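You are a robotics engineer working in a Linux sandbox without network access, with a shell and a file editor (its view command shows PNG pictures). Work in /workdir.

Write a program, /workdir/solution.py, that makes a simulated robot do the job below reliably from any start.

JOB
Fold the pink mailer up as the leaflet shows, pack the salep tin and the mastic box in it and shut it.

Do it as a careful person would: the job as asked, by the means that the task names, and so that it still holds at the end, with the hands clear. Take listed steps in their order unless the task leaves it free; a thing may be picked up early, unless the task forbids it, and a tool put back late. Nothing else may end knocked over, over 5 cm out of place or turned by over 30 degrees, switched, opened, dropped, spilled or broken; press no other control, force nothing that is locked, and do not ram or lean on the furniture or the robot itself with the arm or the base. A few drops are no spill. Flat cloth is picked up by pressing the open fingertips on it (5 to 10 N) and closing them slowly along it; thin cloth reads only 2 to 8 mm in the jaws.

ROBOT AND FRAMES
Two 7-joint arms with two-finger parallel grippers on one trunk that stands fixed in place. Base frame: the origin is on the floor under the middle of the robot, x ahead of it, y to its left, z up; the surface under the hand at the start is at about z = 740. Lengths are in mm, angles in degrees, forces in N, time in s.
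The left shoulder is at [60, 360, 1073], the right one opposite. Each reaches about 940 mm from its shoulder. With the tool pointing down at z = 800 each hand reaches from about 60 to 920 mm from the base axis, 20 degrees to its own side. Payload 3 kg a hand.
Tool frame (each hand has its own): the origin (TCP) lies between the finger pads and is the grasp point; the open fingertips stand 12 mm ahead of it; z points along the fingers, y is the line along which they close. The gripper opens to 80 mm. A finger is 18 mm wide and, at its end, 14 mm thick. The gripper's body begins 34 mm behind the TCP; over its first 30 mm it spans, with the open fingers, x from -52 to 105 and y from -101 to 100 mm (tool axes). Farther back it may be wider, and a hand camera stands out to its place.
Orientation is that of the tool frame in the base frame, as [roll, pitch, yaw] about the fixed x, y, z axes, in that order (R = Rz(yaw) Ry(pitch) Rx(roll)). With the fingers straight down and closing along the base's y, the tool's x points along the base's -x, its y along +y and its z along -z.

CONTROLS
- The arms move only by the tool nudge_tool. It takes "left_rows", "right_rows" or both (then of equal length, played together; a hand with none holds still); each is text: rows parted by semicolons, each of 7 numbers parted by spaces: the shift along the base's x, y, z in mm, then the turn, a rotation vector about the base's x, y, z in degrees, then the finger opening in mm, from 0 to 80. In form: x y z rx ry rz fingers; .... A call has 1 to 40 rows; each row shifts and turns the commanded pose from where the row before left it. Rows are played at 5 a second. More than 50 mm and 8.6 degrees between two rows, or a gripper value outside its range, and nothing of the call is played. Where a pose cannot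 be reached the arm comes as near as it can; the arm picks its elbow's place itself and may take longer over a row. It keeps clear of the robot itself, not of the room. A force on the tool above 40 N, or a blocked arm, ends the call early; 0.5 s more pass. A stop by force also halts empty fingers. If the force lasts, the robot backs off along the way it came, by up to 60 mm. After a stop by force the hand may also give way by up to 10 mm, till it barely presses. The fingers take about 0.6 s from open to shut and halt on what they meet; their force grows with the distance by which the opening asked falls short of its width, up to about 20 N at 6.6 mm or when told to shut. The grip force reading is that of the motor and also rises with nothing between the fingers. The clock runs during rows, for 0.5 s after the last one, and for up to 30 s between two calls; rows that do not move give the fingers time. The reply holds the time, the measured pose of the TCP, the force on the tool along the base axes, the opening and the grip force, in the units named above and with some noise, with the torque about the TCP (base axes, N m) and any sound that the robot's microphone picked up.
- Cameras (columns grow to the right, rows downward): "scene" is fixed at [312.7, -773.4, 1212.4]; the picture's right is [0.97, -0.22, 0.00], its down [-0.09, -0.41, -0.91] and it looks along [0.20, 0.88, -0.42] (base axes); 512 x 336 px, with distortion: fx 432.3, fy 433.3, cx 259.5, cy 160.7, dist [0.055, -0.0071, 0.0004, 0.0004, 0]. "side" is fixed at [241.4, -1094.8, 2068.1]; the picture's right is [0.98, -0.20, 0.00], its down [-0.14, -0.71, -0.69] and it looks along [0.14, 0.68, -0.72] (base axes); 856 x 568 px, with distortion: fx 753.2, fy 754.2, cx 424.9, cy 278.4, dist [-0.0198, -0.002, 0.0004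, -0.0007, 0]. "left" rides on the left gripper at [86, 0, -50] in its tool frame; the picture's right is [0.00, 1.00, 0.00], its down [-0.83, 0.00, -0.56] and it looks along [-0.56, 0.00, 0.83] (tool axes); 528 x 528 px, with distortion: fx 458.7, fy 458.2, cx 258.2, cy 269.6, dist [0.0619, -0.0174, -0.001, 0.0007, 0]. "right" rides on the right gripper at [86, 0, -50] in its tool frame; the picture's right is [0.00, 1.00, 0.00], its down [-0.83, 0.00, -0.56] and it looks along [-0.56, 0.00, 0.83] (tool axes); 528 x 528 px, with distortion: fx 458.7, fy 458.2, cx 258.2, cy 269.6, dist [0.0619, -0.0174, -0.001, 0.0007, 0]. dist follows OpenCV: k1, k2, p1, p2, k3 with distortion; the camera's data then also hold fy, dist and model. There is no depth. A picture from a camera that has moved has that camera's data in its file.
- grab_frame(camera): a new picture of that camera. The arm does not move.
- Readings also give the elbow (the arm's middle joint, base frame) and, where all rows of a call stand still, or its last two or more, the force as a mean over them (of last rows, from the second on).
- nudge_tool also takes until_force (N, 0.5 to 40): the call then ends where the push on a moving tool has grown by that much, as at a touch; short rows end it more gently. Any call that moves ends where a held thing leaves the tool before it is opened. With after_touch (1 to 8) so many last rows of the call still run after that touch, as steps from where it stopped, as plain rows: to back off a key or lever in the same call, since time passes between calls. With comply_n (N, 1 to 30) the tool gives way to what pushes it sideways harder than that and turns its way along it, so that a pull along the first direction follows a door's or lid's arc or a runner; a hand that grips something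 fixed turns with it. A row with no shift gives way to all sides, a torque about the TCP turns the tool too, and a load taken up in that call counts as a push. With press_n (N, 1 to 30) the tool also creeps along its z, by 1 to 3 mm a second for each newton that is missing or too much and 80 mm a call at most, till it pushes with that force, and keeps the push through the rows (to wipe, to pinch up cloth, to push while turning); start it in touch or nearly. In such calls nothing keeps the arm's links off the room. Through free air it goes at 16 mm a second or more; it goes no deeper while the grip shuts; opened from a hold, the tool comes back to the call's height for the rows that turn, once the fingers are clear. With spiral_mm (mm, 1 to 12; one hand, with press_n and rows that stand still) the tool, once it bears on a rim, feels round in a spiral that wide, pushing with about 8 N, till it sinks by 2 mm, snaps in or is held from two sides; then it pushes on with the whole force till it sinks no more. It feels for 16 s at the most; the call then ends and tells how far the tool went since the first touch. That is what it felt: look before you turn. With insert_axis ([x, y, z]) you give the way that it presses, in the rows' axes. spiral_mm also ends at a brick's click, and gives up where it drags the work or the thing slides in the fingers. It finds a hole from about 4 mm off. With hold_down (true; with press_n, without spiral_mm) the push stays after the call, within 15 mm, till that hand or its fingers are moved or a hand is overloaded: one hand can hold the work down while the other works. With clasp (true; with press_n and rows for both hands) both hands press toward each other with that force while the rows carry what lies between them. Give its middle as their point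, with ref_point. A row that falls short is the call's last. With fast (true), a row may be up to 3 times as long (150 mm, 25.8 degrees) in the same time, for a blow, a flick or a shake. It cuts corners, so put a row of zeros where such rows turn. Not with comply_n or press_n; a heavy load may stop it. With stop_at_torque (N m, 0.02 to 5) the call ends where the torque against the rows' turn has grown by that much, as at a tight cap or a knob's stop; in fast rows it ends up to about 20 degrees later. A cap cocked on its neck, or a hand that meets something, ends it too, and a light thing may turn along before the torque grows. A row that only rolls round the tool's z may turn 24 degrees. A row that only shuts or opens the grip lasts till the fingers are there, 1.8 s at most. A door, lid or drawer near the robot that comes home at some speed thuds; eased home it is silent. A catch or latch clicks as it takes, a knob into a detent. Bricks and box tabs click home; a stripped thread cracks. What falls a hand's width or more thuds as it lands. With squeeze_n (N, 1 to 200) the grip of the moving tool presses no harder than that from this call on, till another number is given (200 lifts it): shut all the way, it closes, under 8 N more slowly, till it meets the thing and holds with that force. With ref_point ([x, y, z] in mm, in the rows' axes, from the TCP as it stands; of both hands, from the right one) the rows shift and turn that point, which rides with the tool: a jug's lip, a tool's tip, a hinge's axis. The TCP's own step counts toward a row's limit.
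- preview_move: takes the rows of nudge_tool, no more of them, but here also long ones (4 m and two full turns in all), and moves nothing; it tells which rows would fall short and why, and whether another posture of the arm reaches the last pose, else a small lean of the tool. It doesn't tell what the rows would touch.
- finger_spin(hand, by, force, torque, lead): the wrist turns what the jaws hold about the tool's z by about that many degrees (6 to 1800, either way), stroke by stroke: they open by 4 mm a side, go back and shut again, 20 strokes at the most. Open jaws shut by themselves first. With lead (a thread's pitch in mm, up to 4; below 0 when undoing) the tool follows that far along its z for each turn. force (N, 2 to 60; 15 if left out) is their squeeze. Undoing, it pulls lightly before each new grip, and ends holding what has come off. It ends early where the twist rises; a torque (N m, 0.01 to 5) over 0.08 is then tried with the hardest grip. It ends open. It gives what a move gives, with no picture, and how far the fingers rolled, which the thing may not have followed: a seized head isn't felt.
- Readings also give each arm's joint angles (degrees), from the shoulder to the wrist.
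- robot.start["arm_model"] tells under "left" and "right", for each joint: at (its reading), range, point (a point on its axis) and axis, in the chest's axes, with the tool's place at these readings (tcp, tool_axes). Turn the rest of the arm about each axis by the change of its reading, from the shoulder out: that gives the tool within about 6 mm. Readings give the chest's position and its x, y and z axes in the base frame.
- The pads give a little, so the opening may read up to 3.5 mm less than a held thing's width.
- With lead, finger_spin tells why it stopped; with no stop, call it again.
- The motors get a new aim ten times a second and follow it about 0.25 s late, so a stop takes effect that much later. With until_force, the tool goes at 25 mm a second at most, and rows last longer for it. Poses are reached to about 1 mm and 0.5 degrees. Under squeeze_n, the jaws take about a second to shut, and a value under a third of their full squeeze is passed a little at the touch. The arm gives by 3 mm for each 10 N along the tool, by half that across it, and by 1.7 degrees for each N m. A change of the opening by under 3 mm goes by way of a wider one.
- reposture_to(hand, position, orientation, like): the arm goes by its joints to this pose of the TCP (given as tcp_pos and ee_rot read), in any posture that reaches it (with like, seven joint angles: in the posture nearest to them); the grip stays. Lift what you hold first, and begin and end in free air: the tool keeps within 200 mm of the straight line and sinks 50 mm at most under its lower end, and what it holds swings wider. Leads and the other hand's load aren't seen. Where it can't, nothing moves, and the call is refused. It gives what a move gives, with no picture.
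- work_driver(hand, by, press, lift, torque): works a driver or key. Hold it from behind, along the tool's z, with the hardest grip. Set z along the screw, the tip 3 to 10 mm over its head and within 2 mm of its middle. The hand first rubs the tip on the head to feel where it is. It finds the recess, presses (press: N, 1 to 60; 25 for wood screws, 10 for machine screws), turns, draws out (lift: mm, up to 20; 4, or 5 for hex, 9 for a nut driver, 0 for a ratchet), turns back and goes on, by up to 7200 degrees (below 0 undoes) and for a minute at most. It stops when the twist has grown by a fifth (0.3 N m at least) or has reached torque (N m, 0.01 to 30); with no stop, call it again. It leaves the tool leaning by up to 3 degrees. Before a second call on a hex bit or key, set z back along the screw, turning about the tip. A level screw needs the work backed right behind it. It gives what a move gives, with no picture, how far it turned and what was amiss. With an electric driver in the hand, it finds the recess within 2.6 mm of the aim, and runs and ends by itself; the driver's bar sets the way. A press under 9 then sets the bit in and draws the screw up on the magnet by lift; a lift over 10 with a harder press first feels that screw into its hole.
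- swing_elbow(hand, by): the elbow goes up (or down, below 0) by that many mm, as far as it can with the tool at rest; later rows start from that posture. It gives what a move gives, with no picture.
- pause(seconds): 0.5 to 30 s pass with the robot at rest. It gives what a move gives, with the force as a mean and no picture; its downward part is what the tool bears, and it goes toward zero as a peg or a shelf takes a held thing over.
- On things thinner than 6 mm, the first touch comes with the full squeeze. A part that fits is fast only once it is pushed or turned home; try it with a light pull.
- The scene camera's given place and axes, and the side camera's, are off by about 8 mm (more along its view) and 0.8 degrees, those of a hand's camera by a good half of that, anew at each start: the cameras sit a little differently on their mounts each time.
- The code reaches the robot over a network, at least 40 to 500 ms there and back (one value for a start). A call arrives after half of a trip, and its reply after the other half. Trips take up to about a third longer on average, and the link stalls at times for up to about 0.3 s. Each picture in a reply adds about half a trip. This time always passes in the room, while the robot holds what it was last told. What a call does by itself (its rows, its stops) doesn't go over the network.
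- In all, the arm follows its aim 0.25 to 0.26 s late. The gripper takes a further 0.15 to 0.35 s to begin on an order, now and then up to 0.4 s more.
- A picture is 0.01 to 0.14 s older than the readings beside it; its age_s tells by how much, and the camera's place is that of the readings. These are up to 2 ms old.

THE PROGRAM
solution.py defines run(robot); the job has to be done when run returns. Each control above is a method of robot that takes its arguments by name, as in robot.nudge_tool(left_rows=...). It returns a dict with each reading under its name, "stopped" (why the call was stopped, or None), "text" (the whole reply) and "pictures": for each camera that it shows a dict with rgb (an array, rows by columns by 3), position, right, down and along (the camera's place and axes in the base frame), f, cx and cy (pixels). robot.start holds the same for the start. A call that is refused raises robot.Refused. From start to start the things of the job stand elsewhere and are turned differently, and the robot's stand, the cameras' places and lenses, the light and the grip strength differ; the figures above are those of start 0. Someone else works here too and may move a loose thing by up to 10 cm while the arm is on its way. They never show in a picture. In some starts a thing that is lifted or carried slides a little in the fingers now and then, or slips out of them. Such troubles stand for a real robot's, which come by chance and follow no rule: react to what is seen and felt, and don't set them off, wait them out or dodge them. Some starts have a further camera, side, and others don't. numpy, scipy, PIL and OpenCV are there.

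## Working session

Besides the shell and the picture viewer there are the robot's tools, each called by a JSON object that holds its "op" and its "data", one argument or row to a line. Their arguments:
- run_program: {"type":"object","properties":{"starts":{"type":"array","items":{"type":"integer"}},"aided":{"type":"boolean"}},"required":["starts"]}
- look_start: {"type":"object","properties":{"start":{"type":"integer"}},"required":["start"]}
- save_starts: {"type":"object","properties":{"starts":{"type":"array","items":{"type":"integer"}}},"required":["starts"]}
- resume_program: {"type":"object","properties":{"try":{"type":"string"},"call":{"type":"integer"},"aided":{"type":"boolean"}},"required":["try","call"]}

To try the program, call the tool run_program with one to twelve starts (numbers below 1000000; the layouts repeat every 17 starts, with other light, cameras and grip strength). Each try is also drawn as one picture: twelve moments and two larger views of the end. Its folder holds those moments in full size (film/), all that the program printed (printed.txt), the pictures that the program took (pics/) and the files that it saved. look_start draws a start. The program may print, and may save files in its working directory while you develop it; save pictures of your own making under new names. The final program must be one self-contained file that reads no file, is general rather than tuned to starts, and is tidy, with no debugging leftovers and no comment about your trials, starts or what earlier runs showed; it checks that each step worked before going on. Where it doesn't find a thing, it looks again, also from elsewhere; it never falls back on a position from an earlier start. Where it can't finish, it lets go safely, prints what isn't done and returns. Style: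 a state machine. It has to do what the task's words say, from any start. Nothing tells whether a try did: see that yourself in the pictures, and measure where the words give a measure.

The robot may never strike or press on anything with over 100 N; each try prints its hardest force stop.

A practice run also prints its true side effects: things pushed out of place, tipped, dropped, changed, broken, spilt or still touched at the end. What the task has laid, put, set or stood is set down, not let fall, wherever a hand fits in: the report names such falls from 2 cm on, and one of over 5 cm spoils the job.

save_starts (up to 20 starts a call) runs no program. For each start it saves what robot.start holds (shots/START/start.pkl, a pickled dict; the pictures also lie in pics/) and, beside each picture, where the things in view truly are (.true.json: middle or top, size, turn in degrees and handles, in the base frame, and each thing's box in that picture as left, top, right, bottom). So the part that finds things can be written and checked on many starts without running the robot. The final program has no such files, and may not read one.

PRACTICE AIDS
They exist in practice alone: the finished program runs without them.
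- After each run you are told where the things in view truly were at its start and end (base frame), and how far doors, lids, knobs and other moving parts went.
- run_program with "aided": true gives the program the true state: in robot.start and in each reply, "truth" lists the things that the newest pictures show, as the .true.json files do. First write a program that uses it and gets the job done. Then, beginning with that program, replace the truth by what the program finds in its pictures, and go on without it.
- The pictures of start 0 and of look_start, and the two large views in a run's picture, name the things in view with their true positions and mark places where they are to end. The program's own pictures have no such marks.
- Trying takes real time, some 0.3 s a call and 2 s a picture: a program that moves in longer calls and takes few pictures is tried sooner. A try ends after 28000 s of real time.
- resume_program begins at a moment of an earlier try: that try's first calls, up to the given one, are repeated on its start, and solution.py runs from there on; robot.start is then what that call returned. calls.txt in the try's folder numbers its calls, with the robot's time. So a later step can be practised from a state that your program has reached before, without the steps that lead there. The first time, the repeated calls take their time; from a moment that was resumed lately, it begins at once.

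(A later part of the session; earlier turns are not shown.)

```bash
cd /workdir; ls; ls dev runs | head -100; cat dev/core.py
```

```text
__pycache__
b.sh
d.sh
dev
dry.py
m.py
pics
runs
shots
solution.py
start0
t1.py
t2.py
t3.py
t4.py
t5.py
t6.py
t7.py
dev:
core.py
dbg.py
e1.py
e2.py
e3.py
e4.py
e5.py
e6.py
e7.py
e8.py
e8b.py
e9.py
lib.py
model.py
s1.py
s2.py
s3.py
vis.py

runs:
002_start0
003_start16
004_start16
005_start16
006_start16
007_start16
008_start16
009_start16
010_start16
011_start16
012_start16
013_start2
014_start2
015_start2
016_start2
017_start2
018_start2
019_start2
020_start2
021_start2
022_start5
023_start5
024_start12
024_start16
025_start15
025_start2
025_start32
import time
from dataclasses import dataclass, replace

import cv2
import numpy as np
from scipy.spatial.transform import Rotation

TABLE = 740.0
LEFT, RIGHT = -1, 1
NAME = {LEFT: 'left', RIGHT: 'right'}
UPRIGHT = Rotation.from_euler('x', 180, degrees=True)
DOWN = [0, 0, -1]


def vec(*v):
    return np.array(v, float)


def sin(a):
    return np.sin(np.radians(a))


def cos(a):
    return np.cos(np.radians(a))


def wrap(a, middle=0.0):
    return (a - middle + 180) % 360 - 180 + middle


def attitude(az, lean, tilt):
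    """The camera's side faces az; the fingers point towards it by lean and to its left by tilt."""
    return Rotation.from_euler('ZYX', [az, -lean, tilt], degrees=True) * UPRIGHT


@dataclass(frozen=True)
class Pose:
    p: np.ndarray
    az: float
    lean: float = 0.0
    tilt: float = 0.0
    grip: float = None

    @property
    def R(self):
        return attitude(self.az, self.lean, self.tilt)

    def moved(self, d):
        return replace(self, p=self.p + d)

    def up(self, dz):
        return self.moved(vec(0, 0, dz))

    def opened(self, grip):
        return replace(self, grip=grip)


@dataclass(frozen=True)
class Frame:
    """A place on the table. In the mailer's, x runs along the long side and y towards the lid."""
    x: float
    y: float
    yaw: float

    def along(self, x, y, z=0.0):
        return vec(x * cos(self.yaw) - y * sin(self.yaw), x * sin(self.yaw) + y * cos(self.yaw), z)

    def point(self, x, y, z=0.0):
        return vec(self.x, self.y, TABLE) + self.along(x, y, z)

    def local(self, p):
        return Frame(0, 0, -self.yaw).along(*(p - vec(self.x, self.y, TABLE)))

    def pose(self, side, at, az, lean=0.0, tilt=0.0, grip=None, ref=(0, 0, 0)):
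        """The pose that brings the tool's point ref to at; written for the right, mirrored for the left."""
        pose = Pose(self.point(side * at[0], at[1], at[2]), self.yaw + (az if side == RIGHT else 180 - az),
                    lean, side * tilt, grip)
        return pose.moved(-pose.R.apply(vec(ref[0], side * ref[1], ref[2])))


class Hands:
    """Turns ways through poses into rows and keeps track of the commanded poses."""

    def __init__(self, robot):
        self.robot = robot
        self.reply = robot.start
        self.aim = {}
        for side in NAME:
            self.aim[side] = self.measured(side).opened(float(np.clip(round(self.opening(side)), 0, 80)))

    def read(self, side, what):
        return np.array(self.reply[f'{NAME[side]}_{what}'], float)

    def opening(self, side):
        return float(self.read(side, 'opening'))

    def measured(self, side):
        turn = Rotation.from_euler('xyz', self.read(side, 'ee_rot'), degrees=True) * UPRIGHT.inv()
        az, pitch, tilt = turn.as_euler('ZYX', degrees=True)
        return Pose(self.read(side, 'tcp_pos'), wrap(az, -120 * side), -pitch, tilt)

    def rows(self, side, way, step, turn):
        here, rows = self.aim[side], []
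        for goal in way:
            goal = replace(goal, az=wrap(goal.az, -120 * side), grip=here.grip if goal.grip is None else goal.grip)
            shift = goal.p - here.p
            angles = vec(here.az, here.lean, here.tilt)
            swing = vec(goal.az, goal.lean, goal.tilt) - angles
            n = int(max(1, np.ceil(np.linalg.norm(shift) / step - 1e-6), np.ceil(np.abs(swing).sum() / turn - 1e-6)))
            for i in range(n):
                before, after = attitude(*angles + swing * i / n), attitude(*angles + swing * (i + 1) / n)
                rows.append([*shift / n, *(after * before.inv()).as_rotvec(degrees=True), goal.grip])
            here = goal
        return rows, here

    def move(self, ways, step=45.0, turn=8.0, wait=0, **options):
        """Plays a way (a list of poses) for each hand named. True if nothing stopped it."""
        plans = {side: self.rows(side, way, step, turn) for side, way in ways.items()}
        n = max(len(rows) for rows, _ in plans.values()) + wait
        for rows, end in plans.values():
            rows += [[0] * 6 + [end.grip]] * (n - len(rows))
        for i in range(0, n, 40):
            text = {f'{NAME[side]}_rows': ';'.join(' '.join(f'{v:.3f}' for v in row) for row in rows[i:i + 40])
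                    for side, (rows, _) in plans.items()}
            self.reply = self.robot.nudge_tool(**text, **options)
            if self.reply['stopped']:
                break
        for side, (_, end) in plans.items():
            if self.reply['stopped']:
                end = self.measured(side).opened(end.grip)
            elif 'press_n' in options:
                axis = vec(*options['insert_axis']) if 'insert_axis' in options else self.aim[LEFT].p - self.aim[RIGHT].p
                axis = axis / np.linalg.norm(axis)
                end = end.moved(axis * (axis @ (self.measured(side).p - end.p)))
            self.aim[side] = end
        return not self.reply['stopped']

    def sync(self):
        for side in NAME:
            self.aim[side] = self.measured(side).opened(self.aim[side].grip)

    def press(self, sides, force, axis=DOWN, rows=5, **options):
        return self.move({side: [self.aim[side]] for side in sides}, wait=rows - 1, press_n=force,
                         insert_axis=list(map(float, axis)), **options)
```

```bash
cd /workdir; cat dev/dbg.py; cat dev/s3.py; cat b.sh d.sh; cat dry.py; cat m.py
```

```text
# ---- development only
import inspect
fm = lambda v: '['+' '.join('%.1f' % x for x in v)+']'
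SHORT = {'front wall':'F','back wall':'B','lid':'LID','tuck flap':'T','left front ear':'lfe','right front ear':'rfe','left back ear':'lbe','right back ear':'rbe',
 'left outer wall':'lo','left wall top':'lt','left inner wall':'li','right outer wall':'ro','right wall top':'rt','right inner wall':'ri','left lid wing':'lw','right lid wing':'rw'}
class Spy:
    def __init__(s, robot):
        s.robot = robot; s.start = robot.start; s.Refused = robot.Refused; s.n = 0; s.tr = {}; s.take(robot.start); s.tag = ''
    def log(s, *a):
        if type(s.robot).__name__ == 'Fake': print(*a)
        else:
            with open('log.txt', 'a') as f: print(*a, file=f)
    def take(s, r):
        s.fresh = set()
        for t in r.get('truth', []): s.tr[t['name']] = t; s.fresh.add(t['name'])
    def frame(s):
        m = s.tr['pink mailer']; yaw = m['yaw']
        ax = [t['axis'] for n, t in s.tr.items() if n in s.fresh and n.endswith(('front wall', 'back wall', 'outer wall'))]
        if ax: yaw += np.mean([0]+[(np.degrees(np.arctan2(a[1], a[0]))-yaw+45) % 90-45 for a in ax])
        return Frame(m['centre'][0], m['centre'][1], yaw)
    def expect(s, G=None, **angles):
        if type(s.robot).__name__ == "Fake": s.robot.expect(G, angles); s.take(s.robot.reply())
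    def angle(s, k):
        return [s.tr.get('pink mailer '+n, {'now': 20})['now'] for n, v in SHORT.items() if v == k][0]
    def ang(s):
        m = s.tr.get('pink mailer')
        if not m: return ''
        return ' '.join('%s=%.0f' % (v, s.tr['pink mailer '+k]['now']) for k, v in SHORT.items() if 'pink mailer '+k in s.fresh and abs(s.tr['pink mailer '+k]['now']) >= 1) + \
          ' | m %d %d %d y%d t%s' % (*m.get('centre'), m.get('yaw'), m.get('tilt'))
    def __getattr__(s, name):
        def call(**kw):
            r = getattr(s.robot, name)(**kw); s.n += 1; s.take(r); out = []
            fr = [f for f in inspect.stack(0)[1:] if f.function not in ('move', 'press', 'call', 'both', '<lambda>')][0]
            F = s.frame() if 'pink mailer' in s.tr else Frame(0, 0, 0)
            for h in ('left', 'right'):
                if h+'_rows' in kw or kw.get('hand') == h:
                    out.append('%s%s f%s g%.0f' % (h[0].upper(), fm(F.local(np.array(r[h+'_tcp_pos']))), fm(Frame(0,0,-F.yaw).along(*r[h+'_force'])), r[h+'_opening']))
            snd = [l[:170] for l in r['text'].split('\n') if not l.startswith(('left_', 'right_', 'chest', 'clock', 'stops so far')) and "joints allow" not in l] if name != 'grab_frame' else [kw['camera']]
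            s.log('#%d %s:%d%s t=%.0f %s | %s %s' % (s.n, fr.function, fr.lineno, s.tag, r.get('clock', 0), ' '.join(out), s.ang(), ' / '.join(snd))); s.tag = ''
            return r
        return call
INNER = (-9, 0, 12.4)
def ramp(G, side, crease, th, r, lean=30, grip=30, y=0):
    """finger pose for a flap at th: the upper front edge r from the crease, or its face at the flap's edge"""
    return G.pose(side, (crease+r*cos(th)+1.5*sin(th), y, 1.5+r*sin(th)-1.5*cos(th)), 0, -lean, grip=grip, ref=INNER)

def run(robot):
    spy = Spy(robot); H = Hands(spy)
    k = int(round(robot.start['pictures']['scene']['f']*10)) % 3
    force, rows = ((20, 8), (14, 8), (25, 12))[k]; spy.log('variant', force, rows)
    def frame():
        F = spy.frame(); return Frame(F.x, F.y, F.yaw+90)
    G = frame()
    edge = {LEFT: 114.2, RIGHT: 275.5}; rad = {LEFT: 57.6, RIGHT: 51.3}
    at = lambda z: {s: [G.pose(s, (edge[s]+6, 0, z), 0, 1, grip=30, ref=INNER)] for s in NAME}
    H.move(at(110)); H.sync()
    H.move(at(25), wait=1); H.move(at(3), step=6)
    H.press(NAME, 2, rows=6)
    H.move({s: [H.aim[s]] for s in NAME}, wait=7, press_n=force, clasp=True)
    H.move({s: [H.aim[s].moved(G.along(s*(rad[s]*(cos(t)-1)+1.5*sin(t)), 0, rad[s]*sin(t)+1.5*(1-cos(t)))) for t in np.linspace(0, 60, rows+1)[1:]] for s in NAME}, press_n=force, clasp=True)
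    H.move({s: [H.aim[s].moved(G.along(s*40, 0, 0))] for s in NAME}, step=12)
    H.sync(); spy.expect(F=27, T=27)
    if spy.angle('F') < 15: return
    G = frame()
    hold = lambda z: G.pose(RIGHT, (45, 0, z), 0, -25, grip=70, ref=(9, 0, 12.4))
    low = lambda x, z: G.pose(LEFT, (x, 0, z), 0, -30, grip=30, ref=INNER)
    H.move({RIGHT: [H.aim[RIGHT].up(40), hold(80), hold(25)], LEFT: [low(125, 60), low(122, 30)]}, wait=1)
    H.move({RIGHT: [hold(6)], LEFT: [low(118, 13)]}, step=6)
    H.press([RIGHT], 15, hold_down=True)
    P = lambda t: ramp(G, LEFT, 56.6, t, np.interp(t, (60, 165), (47, 40)))
    H.move({LEFT: [low(104, 16), low(97, 24), low(89, 33), P(60)]}, step=6)
    H.move({LEFT: [H.aim[LEFT]]}, wait=5)
    H.move({LEFT: [P(70), P(80), P(90)]})
    H.move({LEFT: [H.aim[LEFT]]}, wait=5)
    H.move({LEFT: [P(75), P(60), low(100, 30)]}, step=10)
    H.move({LEFT: [P(60), P(75), P(90)]}, step=10)
    H.move({LEFT: [H.aim[LEFT]]}, wait=39)
    H.move({LEFT: [H.aim[LEFT]]}, wait=39)
    H.move({LEFT: [P(75), P(60), low(100, 30)]}, step=10)
    H.move({LEFT: [P(t) for t in range(60, 121, 10)]})
    H.move({LEFT: [H.aim[LEFT]]}, wait=5)
    H.move({RIGHT: [H.aim[RIGHT].moved(G.along(10, 0, 20)), H.aim[RIGHT].moved(G.along(120, 0, 60))]})
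    H.move({LEFT: [P(t) for t in range(130, 151, 10)]})
    H.move({LEFT: [H.aim[LEFT]]}, wait=5)
    down = lambda z: G.pose(LEFT, (14, 0, z), 0, -12, grip=30, ref=(9, 0, 12.4))
    H.move({LEFT: [down(14)]}, step=5)
    H.move({LEFT: [down(8)]}, step=3)
    H.move({LEFT: [down(4)]}, step=2)
    H.move({LEFT: [H.aim[LEFT]]}, wait=5)
    H.move({LEFT: [P(t) for t in range(150, 89, -15)]+[P(90).moved(G.along(-15, 0, 30))]}, step=12)
    spy.expect(F=90)
    F = spy.frame(); G = frame()
    hold = lambda z: G.pose(RIGHT, (66, 30, z), 0, -25, grip=70, ref=(9, 0, 12.4))
    pin = lambda t, z, g: Pose(F.point(85+35*cos(t), -56.6+35*sin(t), z), F.yaw+t, grip=g)
    H.move({LEFT: [H.aim[LEFT].up(60), pin(0, 110, 50), pin(0, 45, 50)]}, step=25)
    H.move({RIGHT: [hold(120).moved(G.along(60, 0, 0)), hold(25)]}, wait=1); H.move({RIGHT: [hold(6)]}, step=6); H.press([RIGHT], 15, hold_down=True)
    H.move({LEFT: [pin(0, 45, 0)]}, wait=4)
    for t in (-15, -30, -50, -70):
        H.move({LEFT: [pin(t+8, 45, 0), pin(t, 45, 0)]}, wait=3)
        spy.log(H.read(LEFT, 'wrist_torque'))
    H.move({LEFT: [pin(-70, 45, 70)]}, wait=3); H.move({LEFT: [pin(-70, 110, 70)]})
    back = lambda t: G.pose(LEFT, (56.6+48*cos(t)-1.5*sin(t), 0, 1.5+48*sin(t)+1.5*cos(t)), 0, -10, grip=30, ref=(9, 0, 12.4))
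    H.move({LEFT: [back(100).up(50), back(100)]}, step=25)
    for t in (60, 30, 5):
        H.move({LEFT: [back(a) for a in np.linspace(90, t, 8)]}, wait=3)
        H.move({LEFT: [back(a) for a in np.linspace(t, 100, 6)]}, step=15)
#!/bin/bash
cd /workdir; cat dev/core.py dev/dbg.py "$@" > solution.py; python3 -m py_compile solution.py
#!/bin/bash
for s in "$@"; do echo "== $s"; python3 dry.py $s 2>&1 | grep -E "GAP|UNREACH|\.j[0-9]|table|Error|line |\.[a-z0-9]+-[A-Za-z]+ " | sed 's/t=.*| m [^y]*y[-0-9]* t[^ ]*/ /' | cut -c1-200; done
"""dry.py START [yaw x y]: plays solution.py on a kinematic stand-in and reports clearances."""
import sys, pickle, json, runpy, copy; sys.path.insert(0,'dev')
from model import *
EDGES=[240,380,450,305,300,354,293,293,390,300,293,307,248,280,430,353,396]
class Refused(Exception): pass
class Fake:
    Refused=Refused
    def __init__(s,n):
        s.start=pickle.load(open('shots/%d/start.pkl'%n,'rb')); s.edge=EDGES[n]; s.t=0; s.ang={}
        s.truth=[t for t in json.load(open('shots/%d/pics/000_side.true.json'%n))['things'] if t['name'] in('pink mailer','salep tin','mastic box')]
        s.start['truth']=s.truth
        s.P={h:[np.array(s.start[h+'_tcp_pos'],float),Rot.from_euler('xyz',s.start[h+'_ee_rot'],degrees=True),s.start[h+'_opening']] for h in ARMS}
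        s.q={h:np.radians(s.start[h+'_joint angles']) for h in ARMS}
    def expect(s,F,ang):
        m=[t for t in s.truth if t['name']=='pink mailer'][0]
        if F is not None: m['centre']=[F.x,F.y,741]; m['yaw']=F.yaw
        s.ang.update(ang)
    def reply(s,txt=''):
        r=dict(clock=s.t,stopped=None,text=txt,truth=s.truth,pictures=s.start['pictures'])
        for h,(p,R,g) in s.P.items():
            r.update({h+'_tcp_pos':p.tolist(),h+'_ee_rot':R.as_euler('xyz',degrees=True).tolist(),h+'_opening':g,h+'_force':[0,0,0],h+'_grip_force':0,h+'_wrist_torque':[0,0,0],h+'_joint angles':np.degrees(s.q[h]).tolist()})
        return r
    def grab_frame(s,camera): return s.reply()
    def pause(s,seconds): s.t+=seconds; return s.reply()
    def nudge_tool(s,**kw):
        rows={h:np.array([[float(v) for v in r.split()] for r in kw[h+'_rows'].split(';')]) for h in ARMS if h+'_rows' in kw}
        n=len(next(iter(rows.values()))); assert n<=40; worst={}
        def note(k,v,txt):
            if k not in worst or v<worst[k][0]: worst[k]=(v,txt)
        m=[t for t in s.truth if t['name']=='pink mailer'][0]; o=np.array([*m['centre'][:2],740.]); Q=Rot.from_euler('z',m['yaw'],degrees=True)
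        for i in range(n):
            for h,R in rows.items():
                assert np.linalg.norm(R[i,:3])<=50.01 and np.linalg.norm(R[i,3:6])<=8.6 and 0<=R[i,6]<=80, R[i]
                s.P[h]=[s.P[h][0]+R[i,:3],Rot.from_rotvec(R[i,3:6],degrees=True)*s.P[h][1],R[i,6]]
            if i%3 and i<n-1: continue
            H={h:Hand(h,*s.P[h],s.q[h]) for h in ARMS}
            for h in H: s.q[h]=H[h].q
            d=hand_gap(H['left'],H['right'])
            if d[0]<30: note('gap',d[0],'GAP %.0f %s/%s@%d'%(*d,i))
            for h in rows:
                a=H[h]; mg=np.degrees(np.minimum(a.q-ARMS[h].rng[:,0],ARMS[h].rng[:,1]-a.q))
                if a.ep>1 or a.er>.5: note(h+'u',-a.ep,'UNREACH %s %.0f %.0f@%d'%(h[0],a.ep,a.er,i))
                if mg.min()<10: note(h+'j',mg.min(),'%s.j%d=%.0f@%d'%(h[0],mg.argmin()+1,np.degrees(a.q[mg.argmin()]),i))
                lo=a.lowest(s.edge)
                if lo[0]<10: note(h+'t',lo[0],'%s.%s-table %.0f@%d'%(h[0],lo[1],lo[0],i))
                for k,(R,t) in fold(s.ang).items():
                    for part,d in a.part_dist(o+Q.apply(_PTS[k]@R.T+t)).items():
                        if part not in('tip','shank') and d-1.5<5: note(h+k,d,'%s.%s-%s %.0f@%d'%(h[0],part,k,d-1.5,i))
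        s.t+=n*.2+.8
        return s.reply('; '.join(v[1] for v in worst.values()))
from model import _PTS
runpy.run_path('solution.py')['run'](Fake(int(sys.argv[1])))
import sys,glob
from PIL import Image
# montage: m.py rundir [cols] [size] [first] [last]
d=sys.argv[1]; cols=int(sys.argv[2]) if len(sys.argv)>2 else 3; sz=int(sys.argv[3]) if len(sys.argv)>3 else 500
fs=[f for f in sorted(glob.glob(glob.glob('runs/'+d+'*')[0]+'/pics/*.png')) if not f.split('/')[-1].startswith('000_')]
a=int(sys.argv[4]) if len(sys.argv)>4 else 0; b=int(sys.argv[5]) if len(sys.argv)>5 else len(fs)
fs=fs[a:b]; print([f.split('/')[-1] for f in fs])
ims=[Image.open(f).convert('RGB') for f in fs]
ims=[i.resize((sz,int(sz*i.size[1]/i.size[0])),Image.LANCZOS) for i in ims]
h=max(i.size[1] for i in ims)
W=Image.new('RGB',(sz*cols,h*((len(ims)+cols-1)//cols)))
for k,i in enumerate(ims): W.paste(i,((k%cols)*sz,(k//cols)*h))
W.save('pics/m.png')
```

View /workdir/start0/pics/000_side.png

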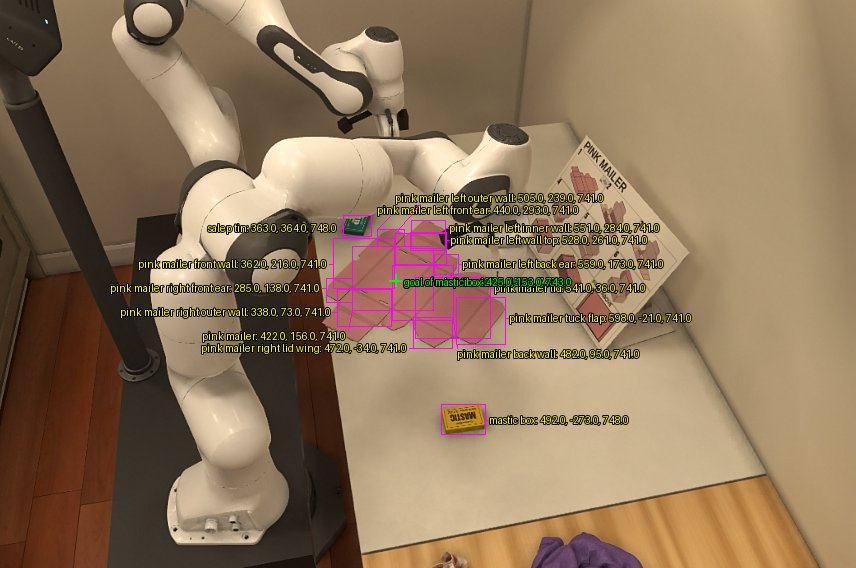

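```bash
cd /workdir; cat dev/model.py; cat dev/vis.py; cat runs/025_start2/log.txt | cut -c1-230; ls runs/025_start2 runs/025_start2/film; nproc; free -g
```

```text
"""Offline model: arm kinematics, hand shape, mailer panels, clearances, drawing."""
import numpy as np, pickle, cv2
from scipy.spatial.transform import Rotation as Rot
AM = pickle.load(open('/workdir/shots/0/start.pkl','rb'))['arm_model']
def rodr(a, t):
    K = np.array([[0,-a[2],a[1]],[a[2],0,-a[0]],[-a[1],a[0],0]]); return np.eye(3)+np.sin(t)*K+(1-np.cos(t))*K@K
class Arm:
    def __init__(s, h):
        m = AM[h]; s.at = np.radians(m['at']); s.rng = np.radians(m['range']); s.P = np.array(m['point'])+[0,0,1073]
        s.ax = np.array(m['axis']); s.ax /= np.linalg.norm(s.ax,axis=1)[:,None]
        s.tcp = np.array(m['tcp'])+[0,0,1073]; s.R0 = np.array(m['tool_axes']).T
        s.nom = np.radians([0,0,0,125,0,55,0.]); s.h = h
    def fk(s, q):
        R = np.eye(3); t = np.zeros(3); P = []; X = []
        for i in range(7):
            P.append(R@s.P[i]+t); X.append(R@s.ax[i])
            Ri = rodr(s.ax[i], q[i]-s.at[i]); t = t+R@(s.P[i]-Ri@s.P[i]); R = R@Ri
        return R@s.tcp+t, R@s.R0, np.array(P), np.array(X)
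    def ik(s, p, R, q=None, it=60):
        q = s.at.copy() if q is None else q.copy()
        for k in range(it):
            p0, R0, P, X = s.fk(q)
            e = np.r_[(p-p0)/300, Rot.from_matrix(R@R0.T).as_rotvec()]
            J = np.vstack([np.cross(X, p0-P).T/300, X.T]); n = np.linalg.norm(e)
            if n > 0.3: e *= 0.3/n
            Ji = J.T@np.linalg.inv(J@J.T+1e-4*np.eye(6))
            pull = (s.nom-q)*np.array([.2,0,1,0,.15,0,0])*(0.25 if k < it-8 else 0)
            dq = Ji@e+(np.eye(7)-Ji@J)@pull
            q = np.clip(q+dq, s.rng[:,0], s.rng[:,1])
            if n < 1e-4 and np.abs(dq).max() < 3e-3: break
        p0, R0, P, X = s.fk(q)
        return q, np.linalg.norm(p-p0), np.degrees(Rot.from_matrix(R@R0.T).magnitude())
ARMS = {h: Arm(h) for h in ('left','right')}
def boxes(g):
    B = [('slab',(0,0,-67),(20,102,33)), ('block',(-42,0,-62.5),(12,20,18.5)), ('cam',(90,0,-64),(16,14,16)), ('stick',(50,0,-85),(30,5,14)), ('bump',(0,0,-128),(22,95,22))]
    for s in (1,-1):
        B += [('tip',(0,s*(g/2+7),2.7),(9,7,9.7)), ('shank',(0,s*(g/2+13),-14),(10,7,7)), ('shank',(0,s*(g/2+17),-27),(10.5,10,7))]
    return B
def box_pts(c, h, d=6):
    ax = [np.linspace(-h[i],h[i],max(2,int(2*h[i]/d)+1)) for i in range(3)]
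    G = np.stack(np.meshgrid(*ax,indexing='ij'),-1).reshape(-1,3)
    return G[(np.abs(np.abs(G)-h)<1e-6).any(1)]+c
def box_sdf(P, c, h):
    d = np.abs(P-c)-h; return np.linalg.norm(np.maximum(d,0),axis=1)+np.minimum(d.max(1),0)
def seg_sdf(P, a, b, r):
    t = np.clip((P-a)@(b-a)/max((b-a)@(b-a),1e-9),0,1); return np.linalg.norm(P-a-t[:,None]*(b-a),axis=1)-r
class Hand:
    def __init__(s, h, p, R, g, q=None):
        s.h, s.p, s.R, s.g = h, np.array(p,float), R.as_matrix(), g
        s.q, s.ep, s.er = ARMS[h].ik(s.p, s.R, q); _,_,P,X = ARMS[h].fk(s.q)
        T = lambda v: s.R@np.array(v,float)+s.p
        s.caps = [('l7',T([0,0,-145]),T([0,0,-250]),46), ('l6',P[5]-X[5]*25,P[5]+X[5]*25,58), ('l6',P[5],T([0,0,-207]),50), ('fore',P[3],P[5],62), ('upper',P[0],P[3],70)]
        s.B = boxes(g)
    def sdf(s, P):
        L = (P-s.p)@s.R
        D = [box_sdf(L,np.array(c),np.array(h)) for n,c,h in s.B]+[seg_sdf(P,a,b,r) for n,a,b,r in s.caps]
        D = np.array(D); i,j = np.unravel_index(D.argmin(),D.shape); return D[i,j], ([b[0] for b in s.B]+[c[0] for c in s.caps])[i], j
    def part_dist(s, P):
        L = (P-s.p)@s.R; out = {}
        for n,c,h in s.B: out[n] = min(out.get(n,1e9), box_sdf(L,np.array(c),np.array(h)).min())
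        for n,a,b,r in s.caps: out[n] = min(out.get(n,1e9), seg_sdf(P,a,b,r).min())
        return out
    def lowest(s, edge=0):
        T = lambda P: np.minimum(box_sdf(P,np.array([edge+500,0,700]),np.array([500,900,40])), box_sdf(P,np.array([0,0,700]),np.array([165,900,40]))).min()
        out = [(T(box_pts(np.array(c),np.array(h),8)@s.R.T+s.p),n) for n,c,h in s.B if n not in ('tip','shank')]+[(T(np.linspace(a,b,8))-r,n) for n,a,b,r in s.caps]
        return min(out)
def hand_gap(a, b):
    best = (1e9,)
    for u,v in ((a,b),(b,a)):
        for n,c,h in u.B:
            d,m,_ = v.sdf(box_pts(np.array(c),np.array(h),10)@u.R.T+u.p); best = min(best,(d,u.h[0]+'.'+n,v.h[0]+'.'+m))
        for n,p,q,r in u.caps:
            d,m,_ = v.sdf(np.linspace(p,q,20)); best = min(best,(d-r,u.h[0]+'.'+n,v.h[0]+'.'+m))
    return best
# panels: name -> (parent, hinge point, hinge axis, polygon) in the flat blank's frame
def panels():
    P = {'base': (None,None,None,[(-88.3,-56.6),(88.3,-56.6),(88.3,56.6),(-88.3,56.6)]),
         'F': ('base',(0,-56.6),(-1,0),[(-85,-56.6),(85,-56.6),(85,-114.2),(-85,-114.2)]),
         'B': ('base',(0,56.6),(1,0),[(-85,56.6),(85,56.6),(85,114.4),(-85,114.4)]),
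         'LID': ('B',(0,114.4),(1,0),[(-77,114.4),(77,114.4),(77,224.2),(-77,224.2)]),
         'T': ('LID',(0,224.2),(1,0),[(-72.3,224.2),(72.3,224.2),(72.3,254),(66,269),(50,275.5),(-50,275.5),(-66,269),(-72.3,254)])}
    for k,s in (('l',-1),('r',1)):
        m = lambda pts,t=1: [(s*x,t*y) for x,y in pts]
        ear = [(85,58.7),(134,58.7),(137,62),(137,96),(113,110),(85,112)]
        P[k+'fe'] = ('F',(s*85,0),(0,-s),m(ear,-1)); P[k+'be'] = ('B',(s*85,0),(0,-s),m(ear))
        P[k+'o'] = ('base',(s*88.3,0),(0,-s),m([(88.3,-57.5),(146.4,-57.5),(146.4,57.5),(88.3,57.5)]))
        P[k+'t'] = (k+'o',(s*146.4,0),(0,-s),m([(146.4,-53.5),(153.1,-53.3),(153.1,53.3),(146.4,53.5)]))
        P[k+'i'] = (k+'t',(s*153.1,0),(0,-s),m([(153.1,-53.3),(208.5,-50.3),(208.5,50.3),(153.1,53.3)]))
        P[k+'w'] = ('LID',(s*77,0),(0,-s),m([(77,117.5),(92,122),(110,139),(125.8,164),(125.8,201),(77,217)]))
    return P
PAN = panels()
def fold(ang):
    T = {}
    for n,(par,pt,ax,poly) in PAN.items():
        if par is None: T[n] = (np.eye(3),np.array([0,0,1.5])); continue
        R,t = T[par]; Ri = rodr(np.array([*ax,0.]),np.radians(ang.get(n,0))); c = np.array([*pt,0.])
        T[n] = (R@Ri, t+R@(c-Ri@c))
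    return T
_PTS = {}
for n,v in PAN.items():
    poly = np.array(v[3],np.float32); lo,hi = poly.min(0),poly.max(0)
    g = [(x,y) for x in np.arange(lo[0],hi[0],5) for y in np.arange(lo[1],hi[1],5) if cv2.pointPolygonTest(poly,(float(x),float(y)),False)>=0]
    for a,b in zip(poly,np.roll(poly,-1,0)): g += list(np.linspace(a,b,int(np.linalg.norm(a-b)/3)+2))
    _PTS[n] = np.c_[np.array(g),np.zeros(len(g))]
class Scene:
    def __init__(s, o=(520,0,740), yaw=-90, edge=0):
        s.edge = edge
        s.o = np.array(o,float); s.Q = Rot.from_euler('z',yaw,degrees=True); s.q = {'left':None,'right':None}
    def check(s, ang, hands, tag='', lim=12, draw=None):
        T = fold(ang); H = {}
        for h,(p,R,g) in hands.items():
            H[h] = Hand(h, s.o+s.Q.apply(np.array(p,float)), s.Q*R, g, s.q[h]); s.q[h] = H[h].q
        out = tag
        if len(H) == 2: d = hand_gap(H['left'],H['right']); out += ' gap %.0f %s/%s' % d
        for h,a in H.items():
            out += ' | %s' % h[0]
            mg = np.degrees(np.minimum(a.q-ARMS[h].rng[:,0],ARMS[h].rng[:,1]-a.q))
            if a.ep > 1 or a.er > .5: out += ' UNREACH %.0f %.0f' % (a.ep,a.er)
            if mg.min() < 15: out += ' j%d@%.0f' % (mg.argmin()+1, np.degrees(a.q[mg.argmin()]))
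            lo = a.lowest(s.edge)
            if lo[0] < lim: out += ' table:%s %.0f' % (lo[1],lo[0])
            for n,(R,t) in T.items():
                for part,d in a.part_dist(s.o+s.Q.apply(_PTS[n]@R.T+t)).items():
                    if d-1.5 < (lim if part not in ('tip','shank') else 3): out += ' %s-%s %.0f' % (part,n,d-1.5)
        print(out); s.last = (T,H)
        if draw is not None: draw.append(s.draw(tag))
        return H
    def draw(s, tag='', views=((1,0,0,0,0,1),(0,1,0,0,0,1),(1,0,0,0,1,0)), sc=0.8):
        T,H = s.last; ims = []
        for v in views:
            im = np.full((340,440,3),255,np.uint8); M = np.array(v,float).reshape(2,3); c0 = np.array([220,320 if v[5] else 200])
            px = lambda P: np.round(c0+(np.atleast_2d(P)@M.T)*[sc,-sc]).astype(np.int32)
            L = lambda P: s.Q.inv().apply(P-s.o)
            if v[5]: cv2.line(im,(0,320),(440,320),(150,150,150))
            for h,a in H.items():
                col = (0,120,255) if h=='left' else (0,150,0)
                for n,c,hh in a.B: cv2.polylines(im,[cv2.convexHull(px(L(box_pts(np.array(c),np.array(hh),500)@a.R.T+a.p)))],True,col)
                for n,p,q,r in a.caps[:4]:
                    u = np.linspace(0,6.28,20); C = np.c_[np.cos(u),np.sin(u)]*r*sc
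                    cv2.polylines(im,[cv2.convexHull(np.vstack([px(L(p))+C,px(L(q))+C]).astype(np.int32))],True,tuple(int(x*.4+150) for x in col))
            for n,(R,t) in T.items(): cv2.polylines(im,[px(np.c_[np.array(PAN[n][3]),np.zeros(len(PAN[n][3]))]@R.T+t)],True,(220,0,80))
            cv2.putText(im,tag,(4,14),0,.45,(0,0,0)); ims.append(im)
        return np.hstack(ims)
import numpy as np, json, cv2
from PIL import Image
def load(path):
    c=json.load(open(path+'.json')); c['rgb']=np.array(Image.open(path+'.png').convert('RGB')); return c
def project(c,P):
    P=np.asarray(P,float)-np.array(c['position'])
    z=P@np.array(c['along']); x=P@np.array(c['right'])/z; y=P@np.array(c['down'])/z
    k1,k2,p1,p2,k3=c.get('dist',[0]*5); r2=x*x+y*y; d=1+k1*r2+k2*r2*r2+k3*r2**3
    xd=x*d+2*p1*x*y+p2*(r2+2*x*x); yd=y*d+p1*(r2+2*y*y)+2*p2*x*y
    return np.stack([c['f']*xd+c['cx'],c.get('fy',c['f'])*yd+c['cy']],-1)
def rectify(c,o,yaw,xr,yr,s,z):
    xs=np.arange(xr[0],xr[1],1/s); ys=np.arange(yr[1],yr[0],-1/s)
    X,Y=np.meshgrid(xs,ys); a=np.radians(yaw)
    P=np.stack([o[0]+X*np.cos(a)-Y*np.sin(a),o[1]+X*np.sin(a)+Y*np.cos(a),np.full_like(X,z)],-1)
    uv=project(c,P).astype(np.float32)
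    return cv2.remap(c['rgb'],uv[...,0],uv[...,1],cv2.INTER_CUBIC)
variant 14 8
#1 run:202 t=3 L[0.2 -129.9 121.6] f[0.3 0.8 0.1] g30 R[1.6 289.9 123.9] f[0.8 0.3 0.9] g30 |  | m 635 32 741 y173 t0 
#2 run:203 t=5 L[-0.0 -129.0 38.5] f[-0.3 0.1 0.4] g30 R[-0.6 292.0 35.8] f[-0.1 -0.4 -0.5] g30 |  | m 635 32 741 y173 t0 
#3 run:203 t=7 L[-0.7 -128.7 16.4] f[0.1 -1.3 -1.0] g30 R[-1.1 290.9 14.0] f[0.0 -0.3 0.5] g30 |  | m 635 32 741 y173 t0 
#4 run:204 t=9 L[-0.5 -128.6 12.5] f[0.2 0.7 2.2] g30 R[-1.3 290.9 12.5] f[0.7 1.4 2.2] g30 |  | m 635 32 741 y173 t0 
#5 run:205 t=12 L[-0.9 -122.6 12.6] f[1.8 -14.7 3.6] g30 R[-1.3 284.5 12.5] f[1.8 15.3 3.9] g30 |  | m 635 32 742 y173 t0 
#6 run:206 t=14 L[0.4 -86.6 61.3] f[0.4 1.3 0.3] g30 R[-0.9 284.9 57.1] f[-0.1 -1.2 0.6] g30 | F=20 B=1 T=1 | m 637 48 744 y173 t2 
#7 run:207 t=16 L[0.2 -126.2 61.5] f[0.8 0.3 -0.1] g30 R[-0.5 325.4 58.1] f[0.8 -0.3 -0.2] g30 | F=19 T=1 | m 637 49 742 y173 t0 
#8 run:213 t=19 L[1.2 -135.6 34.5] f[-0.1 -0.2 0.5] g30 R[0.2 43.1 38.5] f[-0.1 -0.7 0.2] g70 | F=19 | m 637 49 742 y173 t0 
#9 run:214 t=21 L[-0.0 -131.6 18.7] f[0.4 -0.2 -0.9] g30 R[-0.9 43.4 19.1] f[0.2 0.7 -0.6] g70 | F=19 | m 637 49 742 y173 t0 
#10 run:215 t=23 R[-1.6 43.4 17.5] f[3.0 3.5 13.5] g70 | F=19 | m 637 49 741 y173 t0 
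#11 run:217 t=26 L[-0.8 -98.8 48.5] f[-0.4 -5.2 0.9] g30 | F=54 B=2 | m 637 49 743 y173 t1 
#12 run:218 t=28 L[-0.8 -97.9 47.9] f[-1.1 -4.0 -0.3] g30 | F=55 B=1 | m 637 49 743 y173 t1 
#13 run:219 t=30 L[0.1 -76.5 52.2] f[-0.1 -5.1 0.1] g30 | F=78 B=4 | m 637 48 746 y173 t4 
#14 run:220 t=32 L[0.1 -76.2 52.3] f[0.1 -4.8 -0.3] g30 | F=78 B=4 | m 637 48 746 y173 t5 
#15 run:221 t=34 L[-0.8 -115.2 35.9] f[-0.7 0.6 0.2] g30 | F=42 | m 637 49 741 y173 t0 
#16 run:222 t=37 L[0.0 -74.6 53.3] f[0.2 -3.6 0.3] g30 | F=85 | m 637 49 742 y173 t1 
#17 run:223 t=46 L[-0.2 -74.5 53.3] f[0.5 -4.7 -0.8] g30 | F=85 | m 637 49 742 y173 t1 
#18 run:224 t=55 L[-0.3 -74.5 53.4] f[1.0 -3.3 -0.5] g30 | F=85 | m 637 49 742 y173 t1 
#19 run:225 t=58 L[0.1 -114.2 36.5] f[-0.1 -0.6 -0.3] g30 | F=49 | m 637 49 741 y173 t0 
#20 run:226 t=60 L[-1.1 -51.9 47.7] f[1.1 -1.2 3.5] g30 | F=116 | m 637 49 741 y173 t0 
#21 run:227 t=62 L[-1.2 -51.7 47.5] f[0.6 -2.3 3.9] g30 | F=117 | m 637 49 741 y173 t0 
#22 run:228 t=65 R[-3.7 124.9 70.6] f[0.2 -0.1 0.2] g70 | F=65 T=1 | m 632 11 742 y173 t0 
#23 run:229 t=66 L[-0.6 -83.4 29.7] f[0.2 0.3 -0.2] g30 | F=64 T=1 | m 631 3 742 y173 t0 
#24 run:230 t=69 L[-0.5 -83.4 29.9] f[0.7 -0.0 -0.5] g30 | F=64 T=1 | m 631 3 742 y173 t0 
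#25 run:232 t=71 L[-1.0 -89.2 27.5] f[-0.2 -1.0 -0.4] g30 | F=64 | m 627 -30 742 y173 t0 
#26 run:233 t=72 L[-1.0 -88.7 21.5] f[0.2 0.1 -0.5] g30 | F=64 | m 627 -30 742 y173 t0 
#27 run:234 t=74 L[-0.4 -89.8 16.6] f[0.6 0.6 0.4] g30 | F=63 | m 627 -31 741 y173 t0 
#28 run:235 t=76 L[-0.4 -89.7 16.6] f[1.0 -0.1 1.0] g30 | F=63 | m 627 -31 741 y173 t0 
#29 run:236 t=79 L[-1.3 -169.8 81.6] f[-0.4 -0.6 0.1] g30 | F=63 T=1 | m 627 -31 741 y173 t0 
#30 run:241 t=84 L[120.2 -58.3 43.7] f[0.6 0.5 -0.4] g50 | F=63 | m 627 -31 741 y173 t0 
#31 run:242 t=87 R[-31.5 64.3 34.1] f[0.1 -0.2 0.4] g70 | F=63 | m 627 -31 741 y173 t0 
#32 run:242 t=89 R[-31.1 64.6 17.6] f[2.4 0.9 7.9] g70 | F=63 | m 627 -31 741 y173 t0 
#33 run:242 t=90 R[-31.1 64.6 17.5] f[5.8 1.9 14.1] g70 | F=63 | m 627 -31 742 y173 t0 
#34 run:243 t=93 L[120.7 -57.9 44.2] f[-1.0 3.3 0.5] g3 | F=89 | m 627 -31 742 y173 t0 
#35 run:245 t=95 L[119.3 -66.9 43.8] f[-1.0 -1.0 2.3] g3 | F=89 rfe=-15 | m 627 -31 741 y173 t0 
[-0.09  0.05  0.  ]
#36 run:245 t=97 L[116.0 -75.5 44.7] f[-3.0 3.6 0.0] g3 | F=89 rfe=-30 | m 627 -31 742 y173 t1 
[-0.17  0.04  0.01]
#37 run:245 t=100 L[107.8 -84.8 44.5] f[-2.6 1.1 0.0] g3 | F=89 rfe=-50 | m 627 -31 742 y173 t0 
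[-0.15  0.03  0.09]
#38 run:245 t=102 L[97.0 -91.1 44.2] f[-2.2 0.7 0.9] g3 | F=89 rfe=-70 | m 627 -31 742 y173 t0 
[-0.11  0.02  0.14]
#39 run:247 t=104 L[97.0 -90.8 44.4] f[0.1 0.0 0.1] g70 | F=72 B=2 rfe=-38 | m 627 -31 743 y173 t2 
#40 run:247 t=106 L[98.4 -92.1 110.0] f[-0.4 -0.0 -0.1] g70 | F=72 B=2 rfe=-38 | m 627 -31 743 y173 t2 
#41 run:249 t=108 L[-0.2 -41.1 61.6] f[0.1 -0.3 0.0] g30 | F=72 B=2 rfe=-38 | m 627 -31 743 y173 t2 
#42 run:251 t=111 L[1.4 -74.3 57.4] f[0.9 0.9 -0.1] g30 | F=52 B=3 rfe=-18 | m 628 -31 744 y173 t3 
#43 run:252 t=114 L[0.8 -41.6 61.7] f[0.2 0.4 0.1] g30 | F=52 B=3 rfe=-18 | m 628 -31 744 y173 t3 
#44 run:251 t=117 L[0.6 -90.9 40.2] f[-0.6 1.1 1.6] g30 | F=30 rfe=-3 | m 628 -31 741 y173 t0 
#45 run:252 t=119 L[0.5 -41.5 61.1] f[0.5 -0.3 0.2] g30 | F=49 rfe=-6 | m 628 -31 742 y173 t0 
#46 run:251 t=122 L[1.3 -99.5 21.2] f[-0.6 -0.1 0.6] g30 | F=6 | m 628 -31 741 y173 t0 
#47 run:252 t=125 L[1.6 -41.9 61.6] f[-0.1 -0.1 0.0] g30 | F=26 rfe=-2 | m 628 -31 742 y173 t0 
runs/025_start2:
calls.txt
film
film.png
log.txt
pics
printed.txt
solution.py

runs/025_start2/film:
00_0s.png
01_12s.png
02_19s.png
03_32s.png
04_46s.png
05_63s.png
06_69s.png
07_84s.png
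08_91s.png
09_104s.png
10_112s.png
11_126s.png
2
               total        used        free      shared  buff/cache   available
Mem:               3           0           3           0           0           3
Swap:              0           0           0
```

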